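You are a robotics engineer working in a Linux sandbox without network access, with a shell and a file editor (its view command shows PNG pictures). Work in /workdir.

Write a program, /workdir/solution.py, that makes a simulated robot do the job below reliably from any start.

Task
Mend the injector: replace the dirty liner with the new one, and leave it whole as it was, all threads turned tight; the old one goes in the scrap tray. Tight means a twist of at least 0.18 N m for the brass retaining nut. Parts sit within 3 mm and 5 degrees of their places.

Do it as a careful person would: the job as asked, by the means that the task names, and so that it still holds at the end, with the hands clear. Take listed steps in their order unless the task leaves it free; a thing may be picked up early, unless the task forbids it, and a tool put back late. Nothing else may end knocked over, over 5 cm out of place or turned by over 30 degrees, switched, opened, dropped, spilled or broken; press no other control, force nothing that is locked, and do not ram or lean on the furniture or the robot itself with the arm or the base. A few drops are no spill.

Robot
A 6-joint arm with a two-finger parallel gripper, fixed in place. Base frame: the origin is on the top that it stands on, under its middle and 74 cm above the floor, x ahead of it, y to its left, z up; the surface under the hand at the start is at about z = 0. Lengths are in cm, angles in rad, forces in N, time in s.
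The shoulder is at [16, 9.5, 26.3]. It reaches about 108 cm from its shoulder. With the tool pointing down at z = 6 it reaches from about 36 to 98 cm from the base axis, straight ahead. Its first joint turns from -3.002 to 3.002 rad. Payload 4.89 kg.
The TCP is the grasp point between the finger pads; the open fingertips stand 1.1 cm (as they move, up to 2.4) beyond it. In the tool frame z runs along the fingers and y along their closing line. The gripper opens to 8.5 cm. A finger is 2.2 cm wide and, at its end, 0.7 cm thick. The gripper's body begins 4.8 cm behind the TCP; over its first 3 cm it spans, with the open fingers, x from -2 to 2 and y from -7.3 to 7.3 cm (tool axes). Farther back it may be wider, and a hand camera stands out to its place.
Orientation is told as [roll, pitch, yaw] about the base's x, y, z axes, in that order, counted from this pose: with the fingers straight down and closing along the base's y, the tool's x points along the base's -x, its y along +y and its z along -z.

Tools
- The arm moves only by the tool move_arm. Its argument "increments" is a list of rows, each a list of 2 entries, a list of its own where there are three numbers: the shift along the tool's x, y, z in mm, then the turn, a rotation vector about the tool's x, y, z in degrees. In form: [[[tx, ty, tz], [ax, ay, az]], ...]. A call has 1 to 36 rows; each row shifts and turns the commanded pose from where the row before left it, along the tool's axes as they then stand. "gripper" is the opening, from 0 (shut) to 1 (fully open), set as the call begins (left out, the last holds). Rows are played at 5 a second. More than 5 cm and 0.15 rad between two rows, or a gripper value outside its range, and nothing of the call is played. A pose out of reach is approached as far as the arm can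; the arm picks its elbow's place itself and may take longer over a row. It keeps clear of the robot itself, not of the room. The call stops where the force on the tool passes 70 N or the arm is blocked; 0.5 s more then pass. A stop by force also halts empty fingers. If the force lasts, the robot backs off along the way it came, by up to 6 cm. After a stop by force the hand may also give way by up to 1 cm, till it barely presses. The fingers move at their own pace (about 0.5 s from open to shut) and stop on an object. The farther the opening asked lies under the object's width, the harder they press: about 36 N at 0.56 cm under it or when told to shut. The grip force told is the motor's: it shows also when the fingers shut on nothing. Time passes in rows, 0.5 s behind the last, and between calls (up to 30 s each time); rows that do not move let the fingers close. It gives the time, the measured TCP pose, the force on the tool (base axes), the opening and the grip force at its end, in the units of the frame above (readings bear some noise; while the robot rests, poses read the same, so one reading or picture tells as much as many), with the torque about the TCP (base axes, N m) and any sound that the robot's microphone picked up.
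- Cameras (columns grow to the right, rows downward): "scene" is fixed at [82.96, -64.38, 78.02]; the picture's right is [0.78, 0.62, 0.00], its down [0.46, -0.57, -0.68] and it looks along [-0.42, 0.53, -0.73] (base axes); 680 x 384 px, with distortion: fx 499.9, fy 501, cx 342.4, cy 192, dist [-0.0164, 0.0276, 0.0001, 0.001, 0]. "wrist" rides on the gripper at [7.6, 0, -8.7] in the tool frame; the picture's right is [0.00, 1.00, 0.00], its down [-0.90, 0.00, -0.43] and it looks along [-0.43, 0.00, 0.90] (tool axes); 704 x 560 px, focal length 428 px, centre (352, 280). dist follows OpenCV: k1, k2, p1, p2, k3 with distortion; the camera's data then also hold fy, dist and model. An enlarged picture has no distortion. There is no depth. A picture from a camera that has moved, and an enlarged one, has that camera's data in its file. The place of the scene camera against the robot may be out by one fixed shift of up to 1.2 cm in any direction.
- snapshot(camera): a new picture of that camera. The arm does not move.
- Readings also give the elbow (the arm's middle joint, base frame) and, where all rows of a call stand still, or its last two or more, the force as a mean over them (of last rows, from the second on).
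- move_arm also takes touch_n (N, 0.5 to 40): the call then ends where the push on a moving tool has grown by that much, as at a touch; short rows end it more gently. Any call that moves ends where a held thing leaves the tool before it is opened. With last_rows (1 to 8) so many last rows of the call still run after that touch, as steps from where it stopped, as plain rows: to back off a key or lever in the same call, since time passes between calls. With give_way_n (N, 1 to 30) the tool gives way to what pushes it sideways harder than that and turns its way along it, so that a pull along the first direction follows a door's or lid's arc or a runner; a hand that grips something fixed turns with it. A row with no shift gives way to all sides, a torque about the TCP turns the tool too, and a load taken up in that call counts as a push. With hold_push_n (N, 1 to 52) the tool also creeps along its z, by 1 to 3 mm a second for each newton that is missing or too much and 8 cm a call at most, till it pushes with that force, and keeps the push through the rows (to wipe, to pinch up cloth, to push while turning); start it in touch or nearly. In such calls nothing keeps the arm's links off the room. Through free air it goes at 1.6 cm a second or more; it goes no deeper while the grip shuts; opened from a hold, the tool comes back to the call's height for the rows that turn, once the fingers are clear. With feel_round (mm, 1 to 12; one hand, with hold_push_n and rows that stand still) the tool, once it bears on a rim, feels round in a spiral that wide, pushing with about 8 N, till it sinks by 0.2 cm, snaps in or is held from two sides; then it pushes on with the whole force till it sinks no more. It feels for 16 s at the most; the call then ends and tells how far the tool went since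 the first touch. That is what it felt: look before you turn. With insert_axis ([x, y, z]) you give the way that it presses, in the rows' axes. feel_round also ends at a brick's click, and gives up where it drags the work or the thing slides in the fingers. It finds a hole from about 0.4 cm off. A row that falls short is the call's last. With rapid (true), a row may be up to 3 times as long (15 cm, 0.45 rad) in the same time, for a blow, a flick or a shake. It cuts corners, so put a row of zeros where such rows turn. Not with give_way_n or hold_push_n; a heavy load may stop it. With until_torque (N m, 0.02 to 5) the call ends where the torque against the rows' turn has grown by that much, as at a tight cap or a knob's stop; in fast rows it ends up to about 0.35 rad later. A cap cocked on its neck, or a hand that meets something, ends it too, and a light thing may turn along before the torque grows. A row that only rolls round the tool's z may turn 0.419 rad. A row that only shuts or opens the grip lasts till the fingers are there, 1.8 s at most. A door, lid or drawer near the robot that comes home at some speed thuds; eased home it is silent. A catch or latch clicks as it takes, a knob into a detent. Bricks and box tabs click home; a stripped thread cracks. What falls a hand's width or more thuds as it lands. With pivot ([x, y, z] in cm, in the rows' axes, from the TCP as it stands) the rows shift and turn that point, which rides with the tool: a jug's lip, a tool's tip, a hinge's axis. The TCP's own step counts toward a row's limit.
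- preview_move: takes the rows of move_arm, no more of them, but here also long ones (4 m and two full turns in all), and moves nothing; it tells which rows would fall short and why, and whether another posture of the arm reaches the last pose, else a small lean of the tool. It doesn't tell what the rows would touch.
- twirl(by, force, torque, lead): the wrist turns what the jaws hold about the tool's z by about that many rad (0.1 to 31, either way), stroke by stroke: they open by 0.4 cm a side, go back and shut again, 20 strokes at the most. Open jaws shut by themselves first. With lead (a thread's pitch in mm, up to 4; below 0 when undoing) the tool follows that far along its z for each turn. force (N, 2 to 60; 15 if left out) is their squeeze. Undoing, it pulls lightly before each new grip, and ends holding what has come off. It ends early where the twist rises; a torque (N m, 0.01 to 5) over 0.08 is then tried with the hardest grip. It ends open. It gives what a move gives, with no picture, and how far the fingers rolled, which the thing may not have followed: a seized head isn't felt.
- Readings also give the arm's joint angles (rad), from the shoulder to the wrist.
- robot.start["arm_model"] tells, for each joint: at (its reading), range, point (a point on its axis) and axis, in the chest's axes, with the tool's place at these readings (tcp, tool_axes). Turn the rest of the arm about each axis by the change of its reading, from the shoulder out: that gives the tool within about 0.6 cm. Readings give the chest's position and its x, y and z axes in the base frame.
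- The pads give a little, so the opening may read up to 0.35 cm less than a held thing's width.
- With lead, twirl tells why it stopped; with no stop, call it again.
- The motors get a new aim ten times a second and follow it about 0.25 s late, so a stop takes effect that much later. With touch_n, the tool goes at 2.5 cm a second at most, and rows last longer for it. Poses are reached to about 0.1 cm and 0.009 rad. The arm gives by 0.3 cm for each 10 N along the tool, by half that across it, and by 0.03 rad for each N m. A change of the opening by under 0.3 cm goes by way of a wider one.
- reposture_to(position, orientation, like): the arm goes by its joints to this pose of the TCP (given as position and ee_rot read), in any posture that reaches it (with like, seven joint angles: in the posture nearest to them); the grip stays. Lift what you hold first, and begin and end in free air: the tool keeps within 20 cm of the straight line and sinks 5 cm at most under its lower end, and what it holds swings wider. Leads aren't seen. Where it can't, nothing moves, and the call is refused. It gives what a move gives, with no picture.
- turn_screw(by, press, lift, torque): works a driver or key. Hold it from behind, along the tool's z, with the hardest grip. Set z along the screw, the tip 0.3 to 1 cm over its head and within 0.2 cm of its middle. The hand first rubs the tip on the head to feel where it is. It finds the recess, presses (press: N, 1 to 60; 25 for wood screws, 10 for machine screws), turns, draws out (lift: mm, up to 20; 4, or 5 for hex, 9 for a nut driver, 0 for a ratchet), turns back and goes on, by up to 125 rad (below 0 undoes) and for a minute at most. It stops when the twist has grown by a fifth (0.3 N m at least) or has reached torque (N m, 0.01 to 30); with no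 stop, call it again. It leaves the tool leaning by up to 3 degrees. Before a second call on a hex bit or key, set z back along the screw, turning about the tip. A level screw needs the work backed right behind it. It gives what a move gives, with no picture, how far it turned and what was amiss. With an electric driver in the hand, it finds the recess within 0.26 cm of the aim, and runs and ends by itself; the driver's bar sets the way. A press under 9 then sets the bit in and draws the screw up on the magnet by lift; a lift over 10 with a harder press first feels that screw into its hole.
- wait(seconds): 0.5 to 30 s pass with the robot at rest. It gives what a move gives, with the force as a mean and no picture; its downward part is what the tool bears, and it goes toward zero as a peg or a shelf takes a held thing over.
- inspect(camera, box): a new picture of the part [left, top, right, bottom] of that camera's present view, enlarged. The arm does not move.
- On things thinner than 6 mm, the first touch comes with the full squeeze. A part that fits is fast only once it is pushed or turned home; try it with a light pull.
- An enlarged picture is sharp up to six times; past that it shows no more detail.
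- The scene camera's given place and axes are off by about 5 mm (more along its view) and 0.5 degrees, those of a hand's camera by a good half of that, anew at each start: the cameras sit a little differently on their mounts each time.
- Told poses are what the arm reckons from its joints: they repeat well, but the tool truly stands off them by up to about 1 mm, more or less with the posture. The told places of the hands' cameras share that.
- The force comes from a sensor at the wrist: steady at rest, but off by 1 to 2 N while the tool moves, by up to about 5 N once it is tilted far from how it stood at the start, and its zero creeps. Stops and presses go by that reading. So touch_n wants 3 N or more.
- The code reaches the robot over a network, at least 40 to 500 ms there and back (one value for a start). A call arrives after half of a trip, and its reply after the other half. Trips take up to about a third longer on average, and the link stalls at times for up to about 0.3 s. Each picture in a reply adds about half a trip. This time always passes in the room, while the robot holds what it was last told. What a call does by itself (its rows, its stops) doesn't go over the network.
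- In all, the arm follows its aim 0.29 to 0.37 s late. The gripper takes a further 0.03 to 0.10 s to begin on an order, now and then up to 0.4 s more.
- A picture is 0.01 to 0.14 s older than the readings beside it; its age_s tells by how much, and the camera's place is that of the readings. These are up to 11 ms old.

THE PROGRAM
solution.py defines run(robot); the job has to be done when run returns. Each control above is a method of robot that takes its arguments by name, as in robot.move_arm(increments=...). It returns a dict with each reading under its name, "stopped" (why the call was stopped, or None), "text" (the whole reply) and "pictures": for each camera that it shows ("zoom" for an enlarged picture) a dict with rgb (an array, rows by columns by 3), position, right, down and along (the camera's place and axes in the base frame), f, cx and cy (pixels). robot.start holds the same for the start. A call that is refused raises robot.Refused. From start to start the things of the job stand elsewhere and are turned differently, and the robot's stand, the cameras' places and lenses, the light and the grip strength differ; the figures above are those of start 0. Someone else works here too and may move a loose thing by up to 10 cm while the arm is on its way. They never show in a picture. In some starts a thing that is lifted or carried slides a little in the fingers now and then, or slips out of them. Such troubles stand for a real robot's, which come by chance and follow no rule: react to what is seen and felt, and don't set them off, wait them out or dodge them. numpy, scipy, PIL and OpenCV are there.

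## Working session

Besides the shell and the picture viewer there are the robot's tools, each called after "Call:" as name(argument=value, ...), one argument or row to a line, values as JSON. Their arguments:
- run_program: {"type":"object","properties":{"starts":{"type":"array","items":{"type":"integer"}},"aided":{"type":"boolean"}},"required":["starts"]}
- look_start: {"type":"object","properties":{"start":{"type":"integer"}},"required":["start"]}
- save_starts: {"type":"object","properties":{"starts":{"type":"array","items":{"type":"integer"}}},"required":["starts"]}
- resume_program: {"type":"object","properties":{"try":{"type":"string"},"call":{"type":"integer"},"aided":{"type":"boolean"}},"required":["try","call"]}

Start 0 reads:
time_s: 0.0
position: [43.34, -19.72, 29.09]
ee_rot: [0.0, -0.002, -0.005]
contact_force: [0.0, 0.0, 0.0]
wrist_torque: [0.0, 0.0, 0.0]
finger_gap: 8.51
grasp_force: 0.0
joint angles: [-0.808, -0.145, 0.0, 2.11, 1.967, 1.571, -0.805]
elbow: [2.18, 4.89, 68.41]
chest position: [0.01, 0.01, 26.31]
chest axes: [[1.0, -0.0004, 0.0], [0.0004, 1.0, 0.0], [0.0, 0.0, 1.0]]
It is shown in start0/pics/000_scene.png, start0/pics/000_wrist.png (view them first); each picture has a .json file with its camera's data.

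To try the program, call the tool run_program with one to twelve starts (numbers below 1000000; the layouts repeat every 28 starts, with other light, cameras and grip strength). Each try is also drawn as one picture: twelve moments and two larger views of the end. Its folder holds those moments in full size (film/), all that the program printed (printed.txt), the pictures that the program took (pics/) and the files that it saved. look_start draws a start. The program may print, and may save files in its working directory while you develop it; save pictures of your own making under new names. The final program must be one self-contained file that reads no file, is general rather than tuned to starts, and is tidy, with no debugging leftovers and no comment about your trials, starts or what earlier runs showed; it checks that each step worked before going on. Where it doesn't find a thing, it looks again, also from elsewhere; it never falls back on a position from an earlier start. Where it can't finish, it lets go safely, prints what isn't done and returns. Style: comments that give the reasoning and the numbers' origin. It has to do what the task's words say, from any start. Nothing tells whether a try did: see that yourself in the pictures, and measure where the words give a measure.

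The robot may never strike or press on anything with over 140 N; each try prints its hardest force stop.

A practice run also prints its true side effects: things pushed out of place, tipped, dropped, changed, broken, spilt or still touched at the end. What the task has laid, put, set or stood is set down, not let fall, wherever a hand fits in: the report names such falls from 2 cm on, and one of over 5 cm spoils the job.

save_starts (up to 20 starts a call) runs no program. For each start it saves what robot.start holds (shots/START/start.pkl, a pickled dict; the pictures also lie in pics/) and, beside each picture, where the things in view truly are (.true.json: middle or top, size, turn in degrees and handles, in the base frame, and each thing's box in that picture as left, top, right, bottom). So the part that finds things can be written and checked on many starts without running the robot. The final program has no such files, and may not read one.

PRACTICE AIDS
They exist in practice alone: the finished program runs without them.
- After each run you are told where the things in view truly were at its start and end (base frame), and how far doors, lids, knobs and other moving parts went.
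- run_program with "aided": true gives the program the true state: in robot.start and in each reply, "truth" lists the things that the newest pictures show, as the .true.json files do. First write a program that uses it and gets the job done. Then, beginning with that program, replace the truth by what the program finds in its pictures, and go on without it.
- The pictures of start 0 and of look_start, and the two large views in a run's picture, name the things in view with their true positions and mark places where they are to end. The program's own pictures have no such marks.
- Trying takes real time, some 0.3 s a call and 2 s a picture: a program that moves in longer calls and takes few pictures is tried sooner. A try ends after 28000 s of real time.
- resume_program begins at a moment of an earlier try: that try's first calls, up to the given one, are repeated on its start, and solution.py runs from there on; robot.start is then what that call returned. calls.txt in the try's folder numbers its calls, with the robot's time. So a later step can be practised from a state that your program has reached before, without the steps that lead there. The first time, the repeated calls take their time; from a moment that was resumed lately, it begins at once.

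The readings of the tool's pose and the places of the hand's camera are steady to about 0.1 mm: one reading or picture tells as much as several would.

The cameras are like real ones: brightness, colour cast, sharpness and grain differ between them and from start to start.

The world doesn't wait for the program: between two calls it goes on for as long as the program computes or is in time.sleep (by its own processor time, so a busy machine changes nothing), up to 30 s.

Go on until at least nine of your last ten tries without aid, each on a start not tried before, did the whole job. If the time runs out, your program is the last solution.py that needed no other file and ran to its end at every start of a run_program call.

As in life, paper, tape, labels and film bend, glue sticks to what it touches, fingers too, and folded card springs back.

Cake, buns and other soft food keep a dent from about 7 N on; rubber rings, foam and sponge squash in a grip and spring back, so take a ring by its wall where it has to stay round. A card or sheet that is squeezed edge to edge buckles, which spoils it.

```bash
cd /workdir; ls -laR . | head -50; cat start0/pics/*.json; nproc; free -g; python3 -V
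```

```text
.:
total 16
drwxr-xr-x  4 agent agent 4096 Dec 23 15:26 .
drwxr-xr-x 22 root  root  4096 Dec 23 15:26 ..
drwxr-xr-x  2 agent agent 4096 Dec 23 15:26 pics
drwxr-xr-x  3 agent agent 4096 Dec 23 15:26 start0

./pics:
total 8
drwxr-xr-x 2 agent agent 4096 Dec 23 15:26 .
drwxr-xr-x 4 agent agent 4096 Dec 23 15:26 ..

./start0:
total 12
drwxr-xr-x 3 agent agent 4096 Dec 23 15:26 .
drwxr-xr-x 4 agent agent 4096 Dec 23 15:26 ..
drwxr-xr-x 2 agent agent 4096 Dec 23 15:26 pics

./start0/pics:
total 920
drwxr-xr-x 2 agent agent   4096 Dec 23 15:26 .
drwxr-xr-x 3 agent agent   4096 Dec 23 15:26 ..
-rw-r--r-- 1 agent agent    271 Jan  1  1970 000_scene.json
-rw-r--r-- 1 agent agent 373863 Jan  1  1970 000_scene.png
-rw-r--r-- 1 agent agent    193 Jan  1  1970 000_wrist.json
-rw-r--r-- 1 agent agent 544810 Jan  1  1970 000_wrist.png
{"position": [82.96, -64.38, 78.02], "right": [0.7833, 0.6216, 0.0], "down": [0.4559, -0.5746, -0.6797], "along": [-0.4225, 0.5325, -0.7335], "f": 499.9, "cx": 342.4, "cy": 192.0, "fy": 501.0, "dist": [-0.0164, 0.0276, 0.0001, 0.001, 0], "model": "radial", "age_s": 0.13}{"position": [35.77, -19.67, 37.8], "right": [0.0034, 1.0, 0.0002], "down": [0.9024, -0.0032, 0.4308], "along": [0.4308, -0.0014, -0.9024], "f": 427.7, "cx": 352.0, "cy": 280.0, "age_s": 0.137}2
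               total        used        free      shared  buff/cache   available
Mem:               3           0           3           0           0           3
Swap:              0           0           0
Python 3.13.15
```

View /workdir/start0/pics/000_scene.png

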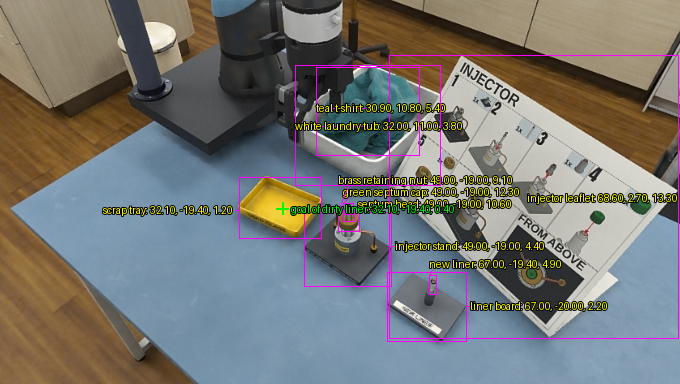

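View /workdir/start0/pics/000_wrist.png

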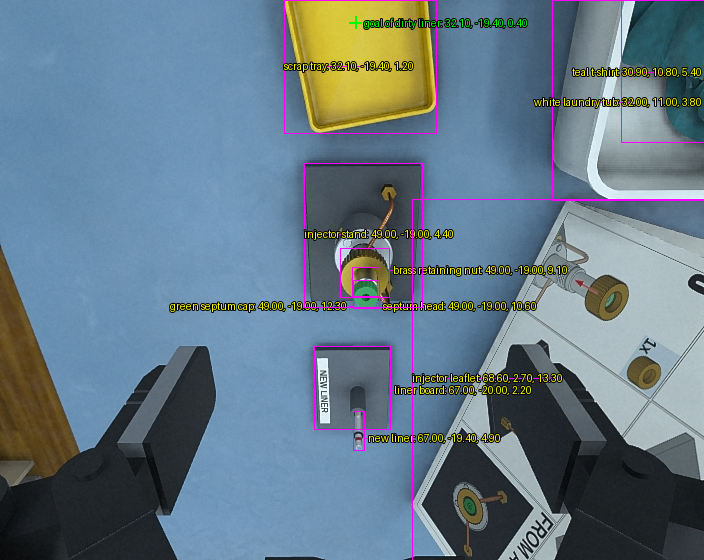

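Call:
save_starts(
  starts=[0,1,2,3,4,5,6,7,8,9,10,11,12,13,14,15,16,17,18,19],
)

```text
shots/0: start.pkl, pics/000_scene.true.json, pics/000_wrist.true.json
shots/1: start.pkl, pics/000_scene.true.json, pics/000_wrist.true.json
shots/2: start.pkl, pics/000_scene.true.json, pics/000_wrist.true.json
shots/3: start.pkl, pics/000_scene.true.json, pics/000_wrist.true.json
shots/4: start.pkl, pics/000_scene.true.json, pics/000_wrist.true.json
shots/5: start.pkl, pics/000_scene.true.json, pics/000_wrist.true.json
shots/6: start.pkl, pics/000_scene.true.json, pics/000_wrist.true.json
shots/7: start.pkl, pics/000_scene.true.json, pics/000_wrist.true.json
shots/8: start.pkl, pics/000_scene.true.json, pics/000_wrist.true.json
shots/9: start.pkl, pics/000_scene.true.json, pics/000_wrist.true.json
shots/10: start.pkl, pics/000_scene.true.json, pics/000_wrist.true.json
shots/11: start.pkl, pics/000_scene.true.json, pics/000_wrist.true.json
shots/12: start.pkl, pics/000_scene.true.json, pics/000_wrist.true.json
shots/13: start.pkl, pics/000_scene.true.json, pics/000_wrist.true.json
shots/14: start.pkl, pics/000_scene.true.json, pics/000_wrist.true.json
shots/15: start.pkl, pics/000_scene.true.json, pics/000_wrist.true.json
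shots/16: start.pkl, pics/000_scene.true.json, pics/000_wrist.true.json
shots/17: start.pkl, pics/000_scene.true.json, pics/000_wrist.true.json
shots/18: start.pkl, pics/000_scene.true.json, pics/000_wrist.true.json
shots/19: start.pkl, pics/000_scene.true.json, pics/000_wrist.true.json
```

```bash
cd /workdir; ls -R shots | head -30; cat shots/0/pics/*.true.json
```

```text
shots:
0
1
10
11
12
13
14
15
16
17
18
19
2
3
4
5
6
7
8
9

shots/0:
pics
start.pkl

shots/0/pics:
000_scene.json
000_scene.png
000_scene.true.json
{"time_s": 0.0, "things": [{"name": "new liner", "centre": [67.0, -19.4, 4.9], "size": [1.0, 1.0, 7.8], "yaw": 0.0, "tilt": 0, "foot_top_z": [1.0, 8.9], "box": [429, 275, 436, 294]}, {"name": "septum head", "centre": [49.0, -19.0, 10.6], "size": [2.3, 2.3, 3.6], "yaw": 0.0, "tilt": 0, "foot_top_z": [8.8, 12.4], "box": [343, 210, 354, 221]}, {"name": "green septum cap", "centre": [49.0, -19.0, 12.3], "size": [1.7, 1.7, 1.0], "yaw": 0.0, "tilt": 0, "foot_top_z": [11.8, 12.8], "box": [343, 203, 353, 214]}, {"name": "brass retaining nut", "centre": [49.0, -19.0, 9.1], "size": [3.6, 3.6, 1.6], "yaw": 0.0, "tilt": 0, "foot_top_z": [8.3, 9.9], "box": [338, 211, 359, 231]}, {"name": "inj scrap", "top": [32.1, -19.4, 0.4], "size": [13.4, 9.4], "yaw": 10.0}, {"name": "injector stand", "centre": [49.0, -19.0, 4.4], "size": [13.0, 10.0, 8.8], "yaw": 0.0, "tilt": 0, "foot_top_z": [0.0, 8.8], "box": [304, 212, 391, 286]}, {"name": "scrap tray", "centre": [32.1, -19.4, 1.2], "size": [14.0, 10.0, 2.4], "yaw": 10.0, "tilt": 0, "foot_top_z": [0.0, 2.4], "box": [239, 177, 321, 238]}, {"name": "liner board", "centre": [67.0, -20.0, 2.2], "size": [11.0, 8.0, 4.4], "yaw": 0.0, "tilt": 0, "foot_top_z": [0.0, 4.4], "box": [387, 272, 466, 341]}, {"name": "injector leaflet", "centre":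 [68.6, 2.7, 13.3], "size": [42.0, 19.3, 26.5], "yaw": -16.0, "tilt": 0, "foot_top_z": [0.0, 26.5], "box": [389, 55, 678, 338]}, {"name": "teal t-shirt", "centre": [30.9, 10.8, 5.4], "corners": [[34.4, -0.2, 2.0], [38.8, 20.2, 6.9], [23.2, 22.3, 1.7], [23.9, 0.9, 1.6]], "top_z": 15.1, "own_corners": [[22.7, 13.8, 0.6], [26.1, 12.0, 0.5], [23.2, 6.0, 3.0], [23.5, 6.1, 0.5]], "lies_open": 0.11, "neck": [33.4, 11.2, 9.6], "box": [316, 67, 419, 155]}, {"name": "white laundry tub", "centre": [32.0, 11.0, 3.8], "size": [23.0, 28.0, 7.5], "yaw": 0.0, "tilt": 0, "foot_top_z": [0.0, 7.5], "box": [295, 65, 440, 185]}]}{"time_s": 0.0, "things": [{"name": "new liner", "centre": [67.0, -19.4, 4.9], "size": [1.0, 1.0, 7.8], "yaw": 0.0, "tilt": 0, "foot_top_z": [1.0, 8.9], "box": [353, 411, 364, 450]}, {"name": "septum head", "centre": [49.0, -19.0, 10.6], "size": [2.3, 2.3, 3.6], "yaw": 0.0, "tilt": 0, "foot_top_z": [8.8, 12.4], "box": [352, 267, 379, 296]}, {"name": "green septum cap", "centre": [49.0, -19.0, 12.3], "size": [1.7, 1.7, 1.0], "yaw": 0.0, "tilt": 0, "foot_top_z": [11.8, 12.8], "box": [353, 280, 379, 308]}, {"name": "brass retaining nut", "centre": [49.0, -19.0, 9.1], "size": [3.6, 3.6, 1.6], "yaw": 0.0, "tilt": 0, "foot_top_z": [8.3, 9.9], "box": [340, 248, 389, 297]}, {"name": "inj scrap", "top": [32.1, -19.4, 0.4], "size": [13.4, 9.4], "yaw": 10.0}, {"name": "injector stand", "centre": [49.0, -19.0, 4.4], "size": [13.0, 10.0, 8.8], "yaw": 0.0, "tilt": 0, "foot_top_z": [0.0, 8.8], "box": [304, 163, 422, 307]}, {"name": "scrap tray", "centre": [32.1, -19.4, 1.2], "size": [14.0, 10.0, 2.4], "yaw": 10.0, "tilt": 0, "foot_top_z": [0.0, 2.4], "box": [284, 0, 436, 133]}, {"name": "liner board", "centre": [67.0, -20.0, 2.2], "size": [11.0, 8.0, 4.4], "yaw": 0.0, "tilt": 0, "foot_top_z":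 [0.0, 4.4], "box": [314, 346, 390, 429]}, {"name": "injector leaflet", "centre": [68.6, 2.7, 13.3], "size": [42.0, 19.3, 26.5], "yaw": -16.0, "tilt": 0, "foot_top_z": [0.0, 26.5], "box": [412, 199, 704, 560]}, {"name": "teal t-shirt", "centre": [30.9, 10.8, 5.4], "corners": [[34.4, -0.2, 2.0], [38.8, 20.2, 6.9], [23.2, 22.3, 1.7], [23.9, 0.9, 1.6]], "top_z": 15.1, "own_corners": [[22.7, 13.8, 0.6], [26.1, 12.0, 0.5], [23.2, 6.0, 3.0], [23.5, 6.1, 0.5]], "lies_open": 0.11, "neck": [33.4, 11.2, 9.6], "box": [621, 0, 704, 142]}, {"name": "white laundry tub", "centre": [32.0, 11.0, 3.8], "size": [23.0, 28.0, 7.5], "yaw": 0.0, "tilt": 0, "foot_top_z": [0.0, 7.5], "box": [552, 0, 704, 200]}]}
```

Call:
save_starts(
  starts=[20,21,22,23,24,25,26,27,28,29,30,31,56,57,84,85],
)

```text
shots/20: start.pkl, pics/000_scene.true.json, pics/000_wrist.true.json
shots/21: start.pkl, pics/000_scene.true.json, pics/000_wrist.true.json
shots/22: start.pkl, pics/000_scene.true.json, pics/000_wrist.true.json
shots/23: start.pkl, pics/000_scene.true.json, pics/000_wrist.true.json
shots/24: start.pkl, pics/000_scene.true.json, pics/000_wrist.true.json
shots/25: start.pkl, pics/000_scene.true.json, pics/000_wrist.true.json
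shots/26: start.pkl, pics/000_scene.true.json, pics/000_wrist.true.json
shots/27: start.pkl, pics/000_scene.true.json, pics/000_wrist.true.json
shots/28: start.pkl, pics/000_scene.true.json, pics/000_wrist.true.json
shots/29: start.pkl, pics/000_scene.true.json, pics/000_wrist.true.json
shots/30: start.pkl, pics/000_scene.true.json, pics/000_wrist.true.json
shots/31: start.pkl, pics/000_scene.true.json, pics/000_wrist.true.json
shots/56: start.pkl, pics/000_scene.true.json, pics/000_wrist.true.json
shots/57: start.pkl, pics/000_scene.true.json, pics/000_wrist.true.json
shots/84: start.pkl, pics/000_scene.true.json, pics/000_wrist.true.json
shots/85: start.pkl, pics/000_scene.true.json, pics/000_wrist.true.json
```

```bash
cd /workdir; cat > ov.py <<'E'
import json,pickle,glob,os
ss=sorted(int(s) for s in os.listdir('shots'))
for s in ss:
    d=pickle.load(open(f'shots/{s}/start.pkl','rb'))
    th={}
    for c in ('scene','wrist'):
        for t in json.load(open(f'shots/{s}/pics/000_{c}.true.json'))['things']: th[t['name']]=t
    print(s,d['position'],d['ee_rot'],d['pictures']['scene']['position'], d['pictures']['wrist']['f'])
    for n,t in th.items():
        if 'centre' in t: print('    ',n,t['centre'],t.get('size'),t.get('yaw'))
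E
python3 ov.py | head -150; python3 -c "
import pickle
d=pickle.load(open('shots/0/start.pkl','rb'))
for k,v in d.items():
    if k!='pictures': print(k,v)
for c,p in d['pictures'].items(): print(c,{k:(v if k!='rgb' else v.shape) for k,v in p.items()})
"
```

```text
0 [43.34, -19.72, 29.09] [0.0, -0.002, -0.005] [ 82.96 -64.38  78.02] 427.7
     new liner [67.0, -19.4, 4.9] [1.0, 1.0, 7.8] 0.0
     septum head [49.0, -19.0, 10.6] [2.3, 2.3, 3.6] 0.0
     green septum cap [49.0, -19.0, 12.3] [1.7, 1.7, 1.0] 0.0
     brass retaining nut [49.0, -19.0, 9.1] [3.6, 3.6, 1.6] 0.0
     injector stand [49.0, -19.0, 4.4] [13.0, 10.0, 8.8] 0.0
     scrap tray [32.1, -19.4, 1.2] [14.0, 10.0, 2.4] 10.0
     liner board [67.0, -20.0, 2.2] [11.0, 8.0, 4.4] 0.0
     injector leaflet [68.6, 2.7, 13.3] [42.0, 19.3, 26.5] -16.0
     teal t-shirt [30.9, 10.8, 5.4] None None
     white laundry tub [32.0, 11.0, 3.8] [23.0, 28.0, 7.5] 0.0
1 [27.93, -49.57, 31.51] [0.0, 0.0, 0.0] [100.78 -60.2   80.18] 427.7
     new liner [68.6, -30.2, 4.9] [1.0, 1.0, 7.8] -26.0
     septum head [49.0, -29.0, 10.6] [2.3, 2.3, 3.6] 0.0
     green septum cap [49.0, -29.0, 12.3] [1.7, 1.7, 1.0] 0.0
     brass retaining nut [49.0, -29.0, 9.1] [3.6, 3.6, 1.6] 0.0
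     scrap tray [25.7, -25.7, 1.2] [14.0, 10.0, 2.4] 21.0
     injector stand [49.0, -29.0, 4.4] [13.0, 10.0, 8.8] 0.0
2 [17.33, -52.61, 33.73] [0.0, 0.0, 0.0] [116.44 -49.9   71.51] 427.7
     new liner [66.3, -29.1, 4.9] [1.0, 1.0, 7.8] -2.0
     septum head [49.0, -29.0, 10.6] [2.3, 2.3, 3.6] 0.0
     green septum cap [49.0, -29.0, 12.3] [1.7, 1.7, 1.0] 0.0
     brass retaining nut [49.0, -29.0, 9.1] [3.6, 3.6, 1.6] 0.0
     scrap tray [29.3, -30.2, 1.2] [14.0, 10.0, 2.4] 24.0
3 [-11.39, 44.2, 36.25] [0.0, 0.002, 0.0] [45.14 91.43 83.93] 427.7
     new liner [24.4, 62.0, 4.9] [1.0, 1.0, 7.8] 90.0
     septum head [24.0, 44.0, 10.6] [2.3, 2.3, 3.6] 90.0
     green septum cap [24.0, 44.0, 12.3] [1.7, 1.7, 1.0] 90.0
     brass retaining nut [24.0, 44.0, 9.1] [3.6, 3.6, 1.6] 90.0
     teal t-shirt [-5.8, 25.9, 5.4] None None
     injector leaflet [1.5, 65.7, 13.3] [42.0, 19.3, 26.5] 90.0
     white laundry tub [-6.0, 27.0, 3.8] [23.0, 28.0, 7.5] 90.0
4 [35.48, -32.7, 37.35] [0.0, 0.0, 0.0] [96.5  34.71 68.16] 427.7
     new liner [32.4, -20.7, 4.9] [1.0, 1.0, 7.8] -160.0
     septum head [51.0, -21.0, 10.6] [2.3, 2.3, 3.6] -180.0
     green septum cap [51.0, -21.0, 12.3] [1.7, 1.7, 1.0] -180.0
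     brass retaining nut [51.0, -21.0, 9.1] [3.6, 3.6, 1.6] -180.0
     injector leaflet [27.4, -47.8, 13.3] [42.0, 19.3, 26.5] 180.0
     liner board [32.2, -20.2, 2.2] [11.0, 8.0, 4.4] -160.0
     injector stand [51.0, -21.0, 4.4] [13.0, 10.0, 8.8] 180.0
5 [56.97, -25.57, 31.67] [0.0, 0.0, 0.0] [ 10.13 -57.45  81.82] 427.7
     new liner [65.8, -29.1, 4.9] [1.0, 1.0, 7.8] 5.0
     septum head [49.0, -29.0, 10.6] [2.3, 2.3, 3.6] 0.0
     green septum cap [49.0, -29.0, 12.3] [1.7, 1.7, 1.0] 0.0
     brass retaining nut [49.0, -29.0, 9.1] [3.6, 3.6, 1.6] 0.0
     injector stand [49.0, -29.0, 4.4] [13.0, 10.0, 8.8] 0.0
     liner board [65.8, -29.7, 2.2] [11.0, 8.0, 4.4] 5.0
     injector leaflet [71.7, -7.1, 13.3] [42.0, 19.3, 26.5] -16.0
     scrap tray [30.5, -28.3, 1.2] [14.0, 10.0, 2.4] 16.0
6 [42.16, -43.07, 30.09] [0.001, 0.0, 0.0] [107.85 -79.87  69.7 ] 427.7
     new liner [65.0, -34.4, 4.9] [1.0, 1.0, 7.8] -12.0
     septum head [49.0, -34.0, 10.6] [2.3, 2.3, 3.6] 0.0
     green septum cap [49.0, -34.0, 12.3] [1.7, 1.7, 1.0] 0.0
     brass retaining nut [49.0, -34.0, 9.1] [3.6, 3.6, 1.6] 0.0
     injector stand [49.0, -34.0, 4.4] [13.0, 10.0, 8.8] 0.0
     scrap tray [24.9, -31.3, 1.2] [14.0, 10.0, 2.4] 0.0
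     liner board [64.9, -35.0, 2.2] [11.0, 8.0, 4.4] -12.0
7 [28.38, -51.82, 30.54] [0.0, 0.0, 0.0] [112.43 -59.69  67.44] 427.7
     new liner [68.4, -29.3, 4.9] [1.0, 1.0, 7.8] -6.0
     septum head [49.0, -29.0, 10.6] [2.3, 2.3, 3.6] 0.0
     green septum cap [49.0, -29.0, 12.3] [1.7, 1.7, 1.0] 0.0
     brass retaining nut [49.0, -29.0, 9.1] [3.6, 3.6, 1.6] 0.0
     scrap tray [30.1, -24.1, 1.2] [14.0, 10.0, 2.4] -19.0
     injector stand [49.0, -29.0, 4.4] [13.0, 10.0, 8.8] 0.0
8 [17.6, -45.25, 33.08] [0.0, 0.0, 0.0] [104.75 -64.63  81.9 ] 427.7
     new liner [63.9, -29.1, 4.9] [1.0, 1.0, 7.8] -7.0
     septum head [49.0, -29.0, 10.6] [2.3, 2.3, 3.6] 0.0
     green septum cap [49.0, -29.0, 12.3] [1.7, 1.7, 1.0] 0.0
     brass retaining nut [49.0, -29.0, 9.1] [3.6, 3.6, 1.6] 0.0
     scrap tray [31.9, -25.5, 1.2] [14.0, 10.0, 2.4] 14.0
9 [36.9, -22.72, 38.35] [0.0, 0.0, -0.002] [ 21.05 -90.78  74.17] 427.7
     new liner [68.2, -34.3, 4.9] [1.0, 1.0, 7.8] 3.0
     septum head [49.0, -34.0, 10.6] [2.3, 2.3, 3.6] 0.0
     green septum cap [49.0, -34.0, 12.3] [1.7, 1.7, 1.0] 0.0
     brass retaining nut [49.0, -34.0, 9.1] [3.6, 3.6, 1.6] 0.0
     teal t-shirt [30.9, -4.2, 5.4] None None
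     scrap tray [31.5, -30.4, 1.2] [14.0, 10.0, 2.4] -21.0
     injector stand [49.0, -34.0, 4.4] [13.0, 10.0, 8.8] 0.0
     white laundry tub [32.0, -4.0, 3.8] [23.0, 28.0, 7.5] 0.0
10 [30.0, -32.85, 34.48] [-0.002, 0.0, 0.0] [106.01 -63.45  73.11] 427.7
     new liner [63.0, -24.2, 4.9] [1.0, 1.0, 7.8] -6.0
     septum head [49.0, -24.0, 10.6] [2.3, 2.3, 3.6] 0.0
     green septum cap [49.0, -24.0, 12.3] [1.7, 1.7, 1.0] 0.0
     brass retaining nut [49.0, -24.0, 9.1] [3.6, 3.6, 1.6] 0.0
     scrap tray [30.4, -22.2, 1.2] [14.0, 10.0, 2.4] -40.0
     injector stand [49.0, -24.0, 4.4] [13.0, 10.0, 8.8] 0.0
11 [49.78, -1.11, 34.42] [0.0, 0.002, 0.002] [ 85.27 -64.03  84.49] 427.7
     new liner [65.8, -29.4, 4.9] [1.0, 1.0, 7.8] 3.0
     septum head [49.0, -29.0, 10.6] [2.3, 2.3, 3.6] 0.0
     green septum cap [49.0, -29.0, 12.3] [1.7, 1.7, 1.0] 0.0
     brass retaining nut [49.0, -29.0, 9.1] [3.6, 3.6, 1.6] 0.0
     injector leaflet [67.5, -3.0, 13.3] [42.0, 19.3, 26.5] -9.0
     teal t-shirt [30.9, 0.8, 5.4] None None
     white laundry tub [32.0, 1.0, 3.8] [23.0, 28.0, 7.5] 0.0
     injector stand [49.0, -29.0, 4.4] [13.0, 10.0, 8.8] 0.0
12 [23.53, -45.59, 31.07] [-0.002, 0.0, 0.0] [110.7   -4.29  72.64] 427.7
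     new liner [32.0, -20.5, 4.9] [1.0, 1.0, 7.8] -174.0
     septum head [51.0, -21.0, 10.6] [2.3, 2.3, 3.6] -180.0
     green septum cap [51.0, -21.0, 12.3] [1.7, 1.7, 1.0] -180.0
     brass retaining nut [51.0, -21.0, 9.1] [3.6, 3.6, 1.6] -180.0
     injector leaflet [31.5, -44.4, 13.3] [42.0, 19.3, 26.5] 160.0
     liner board [31.9, -19.9, 2.2] [11.0, 8.0, 4.4] -174.0
13 [55.18, 0.01, 36.4] [0.0, 0.0, 0.0] [-7.89 -1.11 84.72] 427.7
     new liner [35.2, -20.9, 4.9] [1.0, 1.0, 7.8] 177.0
     septum head [51.0, -21.0, 10.6] [2.3, 2.3, 3.6] -180.0
     green septum cap [51.0, -21.0, 12.3] [1.7, 1.7, 1.0] -180.0
     brass retaining nut [51.0, -21.0, 9.1] [3.6, 3.6, 1.6] -180.0
     injector stand [51.0, -21.0, 4.4] [13.0, 10.0, 8.8] 180.0
14 [51.98, 10.06, 29.14] [-0.004, 0.0, 0.0] [-14.74 -47.44  67.41] 427.7
     new liner [68.0, -29.3, 4.9] [1.0, 1.0, 7.8] 8.0
     septum head [49.0, -29.0, 10.6] [2.3, 2.3, 3.6] 0.0
     green septum cap [49.0, -29.0, 12.3] [1.7, 1.7, 1.0] 0.0
     brass retaining nut [49.0, -29.0, 9.1] [3.6, 3.6, 1.6] 0.0
     injector leaflet [70.9, -3.0, 13.3] [42.0, 19.3, 26.5] -18.0
     teal t-shirt [30.9, 0.8, 5.4] None None
     white laundry tub [32.0, 1.0, 3.8] [23.0, 28.0, 7.5] 0.0
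15 [46.99, -9.98, 32.03] [-0.002, 0.0, 0.0] [112.07 -65.04  73.35] 427.7
     new liner [66.7, -34.2, 4.9] [1.0, 1.0, 7.8] 2.0
     septum head [49.0, -34.0, 10.6] [2.3, 2.3, 3.6] 0.0
     green septum cap [49.0, -34.0, 12.3] [1.7, 1.7, 1.0] 0.0
     brass retaining nut [49.0, -34.0, 9.1] [3.6, 3.6, 1.6] 0.0
     teal t-shirt [30.9, -4.2, 5.4] None None
     injector leaflet [67.5, -2.9, 13.3] [42.0, 19.3, 26.5] 4.0
     white laundry tub [32.0, -4.0, 3.8] [23.0, 28.0, 7.5] 0.0
     injector stand [49.0, -34.0, 4.4] [13.0, 10.0, 8.8] 0.0
     liner board [66.7, -34.8, 2.2] [11.0, 8.0, 4.4] 2.0
16 [32.25, -34.89, 29.36] [-0.002, 0.0, 0.0] [82.07 23.35 85.02] 427.7
     new liner [35.3, -20.6, 4.9] [1.0, 1.0, 7.8] 158.0
     septum head [51.0, -21.0, 10.6] [2.3, 2.3, 3.6] -180.0
     green septum cap [51.0, -21.0, 12.3] [1.7, 1.7, 1.0] -180.0
     brass retaining nut [51.0, -21.0, 9.1] [3.6, 3.6, 1.6] -180.0
     injector leaflet [32.5, -50.9, 13.3] [42.0, 19.3, 26.5] -173.0
     liner board [35.5, -20.0, 2.2] [11.0, 8.0, 4.4] 158.0
     injector stand [51.0, -21.0, 4.4] [13.0, 10.0, 8.8] 180.0
17 [22.38, -54.79, 37.42] [0.0, 0.0, 0.0] [100.49 -55.17  88.6 ] 427.7
     new liner [63.7, -29.1, 4.9] [1.0, 1.0, 7.8] 3.0
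     septum head [49.0, -29.0, 10.6] [2.3, 2.3, 3.6] 0.0
     green septum cap [49.0, -29.0, 12.3] [1.7, 1.7, 1.0] 0.0
     brass retaining nut [49.0, -29.0, 9.1] [3.6, 3.6, 1.6] 0.0
18 [18.98, -52.09, 33.8] [0.0, -0.002, -0.002] [ 16.19 -81.48  80.05] 427.7
     new liner [66.4, -29.4, 4.9] [1.0, 1.0, 7.8] 0.0
     septum head [49.0, -29.0, 10.6] [2.3, 2.3, 3.6] 0.0
     green septum cap [49.0, -29.0, 12.3] [1.7, 1.7, 1.0] 0.0
     brass retaining nut [49.0, -29.0, 9.1] [3.6, 3.6, 1.6] 0.0
     scrap tray [29.1, -28.6, 1.2] [14.0, 10.0, 2.4] 10.0
19 [25.5, -44.59, 34.79] [0.0, 0.0, 0.0] [ 88.73 -57.85  87.29] 427.7
     new liner [68.4, -24.1, 4.9] [1.0, 1.0, 7.8] -6.0
     septum head [49.0, -24.0, 10.6] [2.3, 2.3, 3.6] 0.0
     green septum cap [49.0, -24.0, 12.3] [1.7, 1.7, 1.0] 0.0
     brass retaining nut [49.0, -24.0, 9.1] [3.6, 3.6, 1.6] 0.0
stopped None
text time_s: 0.0
position: [43.34, -19.72, 29.09]
ee_rot: [0.0, -0.002, -0.005]
contact_force: [0.0, 0.0, 0.0]
wrist_torque: [0.0, 0.0, 0.0]
finger_gap: 8.51
grasp_force: 0.0
joint angles: [-0.808, -0.145, 0.0, 2.11, 1.967, 1.571, -0.805]
elbow: [2.18, 4.89, 68.41]
chest position: [0.01, 0.01, 26.31]
chest axes: [[1.0, -0.0004, 0.0], [0.0004, 1.0, 0.0], [0.0, 0.0, 1.0]]
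time_s 0.0
position [43.34, -19.72, 29.09]
ee_rot [0.0, -0.002, -0.005]
contact_force [0.0, 0.0, 0.0]
wrist_torque [0.0, 0.0, 0.0]
finger_gap 8.51
grasp_force 0.0
joint angles [-0.808, -0.145, 0.0, 2.11, 1.967, 1.571, -0.805]
elbow [2.18, 4.89, 68.41]
chest position [0.01, 0.01, 26.31]
chest axes [[1.0, -0.0004, 0.0], [0.0004, 1.0, 0.0], [0.0, 0.0, 1.0]]
arm_model {'at': [-0.80861, -0.14573, 0.0, 2.11098, 1.96646, 1.57045, -0.80425], 'range': [[-2.96706, 2.96706], [-1.65806, 1.95477], [0.0, 0.0], [0.03491, 2.86234], [-1.15192, 4.76475], [-2.96706, 2.96706], [-3.05433, 3.05433]], 'point': [[6.0, 0.0, 0.0], [15.98, 9.53, 0.0], [15.98, 9.53, 0.0], [2.25, 4.95, 42.05], [27.24, -21.23, 26.99], [36.42, -12.46, 26.99], [43.34, -19.7, 17.0]], 'axis': [[0.0, 0.0, 1.0], [0.7233, 0.6905, 0.0], [0.0, 0.0, 0.0], [0.7233, 0.6905, 0.0], [-0.7233, -0.6905, 0.0], [-0.6905, 0.7233, -0.0012], [0.0011, -0.0007, -1.0]], 'slides': [False, False, False, False, False, False, False], 'tcp': [43.35, -19.71, 2.8], 'tool_axes': [[-1.0, 0.0044, -0.0011], [0.0044, 1.0, -0.0007], [0.0011, -0.0007, -1.0]]}
scene {'position': array([ 82.96, -64.38,  78.02]), 'right': array([0.7833, 0.6216, 0.    ]), 'down': array([ 0.4559, -0.5746, -0.6797]), 'along': array([-0.4225,  0.5325, -0.7335]), 'f': 499.9, 'cx': 342.4, 'cy': 192.0, 'fy': 501.0, 'dist': array([-0.0164,  0.0276,  0.0001,  0.001 ,  0.    ]), 'model': 'radial', 'age_s': 0.13, 'rgb': (384, 680, 3)}
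wrist {'position': array([ 35.77, -19.67,  37.8 ]), 'right': array([3.4e-03, 1.0e+00, 2.0e-04]), 'down': array([ 0.9024, -0.0032,  0.4308]), 'along': array([ 0.4308, -0.0014, -0.9024]), 'f': 427.7, 'cx': 352.0, 'cy': 280.0, 'age_s': 0.137, 'rgb': (560, 704, 3)}Exception ignored on flushing sys.stdout:
BrokenPipeError: [Errno 32] Broken pipe
```

```bash
cd /workdir; mkdir -p my; cat > ov2.py <<'E'
import json,pickle,glob,os,numpy as np,cv2
ss=sorted(int(s) for s in os.listdir('shots'))
ims={'scene':[],'wrist':[]}
for s in ss:
    d=pickle.load(open(f'shots/{s}/start.pkl','rb'))
    th={}
    for c in ('scene','wrist'):
        for t in json.load(open(f'shots/{s}/pics/000_{c}.true.json'))['things']: th[t['name']]=t
        im=d['pictures'][c]['rgb'][:,:,::-1].copy()
        cv2.putText(im,str(s),(10,30),0,1,(0,0,255),2)
        ims[c].append(im)
    g=lambda n:(th[n]['centre'][:2],th[n].get('yaw')) if n in th else None
    print(s,d['position'],'inj',g('septum head'),'liner',g('new liner'),'tray',g('scrap tray'),'leaf',g('injector leaflet'),[n for n in th if n not in('new liner','septum head','green septum cap','brass retaining nut','injector stand','scrap tray','liner board','injector leaflet','inj scrap','teal t-shirt','white laundry tub')])
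for k in range(0,len(ss),9):
    a=ims['scene'][k:k+9]
    while len(a)<9:a.append(a[0]*0)
    cv2.imwrite(f'my/scene_{k//9}.jpg',np.vstack([np.hstack(a[i:i+3]) for i in (0,3,6)]))
E
python3 ov2.py
```

```text
0 [43.34, -19.72, 29.09] inj ([49.0, -19.0], 0.0) liner ([67.0, -19.4], 0.0) tray ([32.1, -19.4], 10.0) leaf ([68.6, 2.7], -16.0) []
1 [27.93, -49.57, 31.51] inj ([49.0, -29.0], 0.0) liner ([68.6, -30.2], -26.0) tray ([25.7, -25.7], 21.0) leaf None []
2 [17.33, -52.61, 33.73] inj ([49.0, -29.0], 0.0) liner ([66.3, -29.1], -2.0) tray ([29.3, -30.2], 24.0) leaf None []
3 [-11.39, 44.2, 36.25] inj ([24.0, 44.0], 90.0) liner ([24.4, 62.0], 90.0) tray None leaf ([1.5, 65.7], 90.0) []
4 [35.48, -32.7, 37.35] inj ([51.0, -21.0], -180.0) liner ([32.4, -20.7], -160.0) tray None leaf ([27.4, -47.8], 180.0) []
5 [56.97, -25.57, 31.67] inj ([49.0, -29.0], 0.0) liner ([65.8, -29.1], 5.0) tray ([30.5, -28.3], 16.0) leaf ([71.7, -7.1], -16.0) []
6 [42.16, -43.07, 30.09] inj ([49.0, -34.0], 0.0) liner ([65.0, -34.4], -12.0) tray ([24.9, -31.3], 0.0) leaf None []
7 [28.38, -51.82, 30.54] inj ([49.0, -29.0], 0.0) liner ([68.4, -29.3], -6.0) tray ([30.1, -24.1], -19.0) leaf None []
8 [17.6, -45.25, 33.08] inj ([49.0, -29.0], 0.0) liner ([63.9, -29.1], -7.0) tray ([31.9, -25.5], 14.0) leaf None []
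9 [36.9, -22.72, 38.35] inj ([49.0, -34.0], 0.0) liner ([68.2, -34.3], 3.0) tray ([31.5, -30.4], -21.0) leaf None []
10 [30.0, -32.85, 34.48] inj ([49.0, -24.0], 0.0) liner ([63.0, -24.2], -6.0) tray ([30.4, -22.2], -40.0) leaf None []
11 [49.78, -1.11, 34.42] inj ([49.0, -29.0], 0.0) liner ([65.8, -29.4], 3.0) tray None leaf ([67.5, -3.0], -9.0) []
12 [23.53, -45.59, 31.07] inj ([51.0, -21.0], -180.0) liner ([32.0, -20.5], -174.0) tray None leaf ([31.5, -44.4], 160.0) []
13 [55.18, 0.01, 36.4] inj ([51.0, -21.0], -180.0) liner ([35.2, -20.9], 177.0) tray None leaf None []
14 [51.98, 10.06, 29.14] inj ([49.0, -29.0], 0.0) liner ([68.0, -29.3], 8.0) tray None leaf ([70.9, -3.0], -18.0) []
15 [46.99, -9.98, 32.03] inj ([49.0, -34.0], 0.0) liner ([66.7, -34.2], 2.0) tray None leaf ([67.5, -2.9], 4.0) []
16 [32.25, -34.89, 29.36] inj ([51.0, -21.0], -180.0) liner ([35.3, -20.6], 158.0) tray None leaf ([32.5, -50.9], -173.0) []
17 [22.38, -54.79, 37.42] inj ([49.0, -29.0], 0.0) liner ([63.7, -29.1], 3.0) tray None leaf None []
18 [18.98, -52.09, 33.8] inj ([49.0, -29.0], 0.0) liner ([66.4, -29.4], 0.0) tray ([29.1, -28.6], 10.0) leaf None []
19 [25.5, -44.59, 34.79] inj ([49.0, -24.0], 0.0) liner ([68.4, -24.1], -6.0) tray ([26.4, -22.4], -9.0) leaf None []
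20 [48.1, 4.78, 32.54] inj ([49.0, -29.0], 0.0) liner ([67.0, -29.4], 0.0) tray None leaf ([72.2, -4.0], 2.0) []
21 [36.27, -47.4, 38.05] inj ([49.0, -29.0], 0.0) liner ([66.1, -29.2], 5.0) tray None leaf None []
22 [49.5, -6.55, 29.93] inj ([49.0, -19.0], 0.0) liner ([67.9, -19.2], 1.0) tray ([27.4, -17.6], -7.0) leaf ([68.2, 4.1], -14.0) []
23 [51.42, -22.08, 35.79] inj ([49.0, -29.0], 0.0) liner ([66.1, -29.5], -1.0) tray ([30.5, -23.7], 5.0) leaf ([71.2, 0.5], 0.0) []
24 [35.83, -41.73, 35.2] inj ([49.0, -19.0], 0.0) liner ([67.0, -19.4], 0.0) tray ([28.9, -22.8], 14.0) leaf None []
25 [58.95, -26.01, 32.71] inj ([49.0, -19.0], 0.0) liner ([64.5, -19.6], -15.0) tray ([30.6, -14.1], -20.0) leaf ([68.2, 4.0], -13.0) []
26 [50.99, -6.58, 35.06] inj ([49.0, -24.0], 0.0) liner ([63.8, -24.3], 2.0) tray ([31.9, -20.3], -20.0) leaf ([67.4, -6.9], -2.0) []
27 [44.02, -13.18, 33.81] inj ([51.0, -21.0], -180.0) liner ([36.2, -20.6], 177.0) tray None leaf ([30.1, -43.7], 173.0) []
28 [47.76, -14.86, 30.16] inj ([49.0, -19.0], 0.0) liner ([67.0, -19.4], 0.0) tray ([32.1, -19.4], 10.0) leaf ([68.6, 2.7], -16.0) []
29 [19.57, -44.27, 37.89] inj ([49.0, -29.0], 0.0) liner ([68.6, -30.2], -26.0) tray ([25.7, -25.7], 21.0) leaf None []
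30 [20.9, -41.5, 29.89] inj ([49.0, -29.0], 0.0) liner ([66.3, -29.1], -2.0) tray ([29.3, -30.2], 24.0) leaf None []
31 [52.43, 24.37, 36.51] inj ([24.0, 44.0], 90.0) liner ([24.4, 62.0], 90.0) tray None leaf None []
56 [24.02, -45.63, 37.27] inj ([49.0, -19.0], 0.0) liner ([67.0, -19.4], 0.0) tray None leaf None []
57 [44.74, -6.73, 31.31] inj ([49.0, -29.0], 0.0) liner ([68.6, -30.2], -26.0) tray ([25.7, -25.7], 21.0) leaf ([72.5, -7.8], -13.0) []
84 [54.42, -5.78, 30.83] inj ([49.0, -19.0], 0.0) liner ([67.0, -19.4], 0.0) tray ([32.1, -19.4], 10.0) leaf ([68.6, 2.7], -16.0) []
85 [44.51, -18.48, 30.34] inj ([49.0, -29.0], 0.0) liner ([68.6, -30.3], -26.0) tray ([25.7, -25.8], 21.0) leaf ([72.5, -7.8], -13.0) []
```

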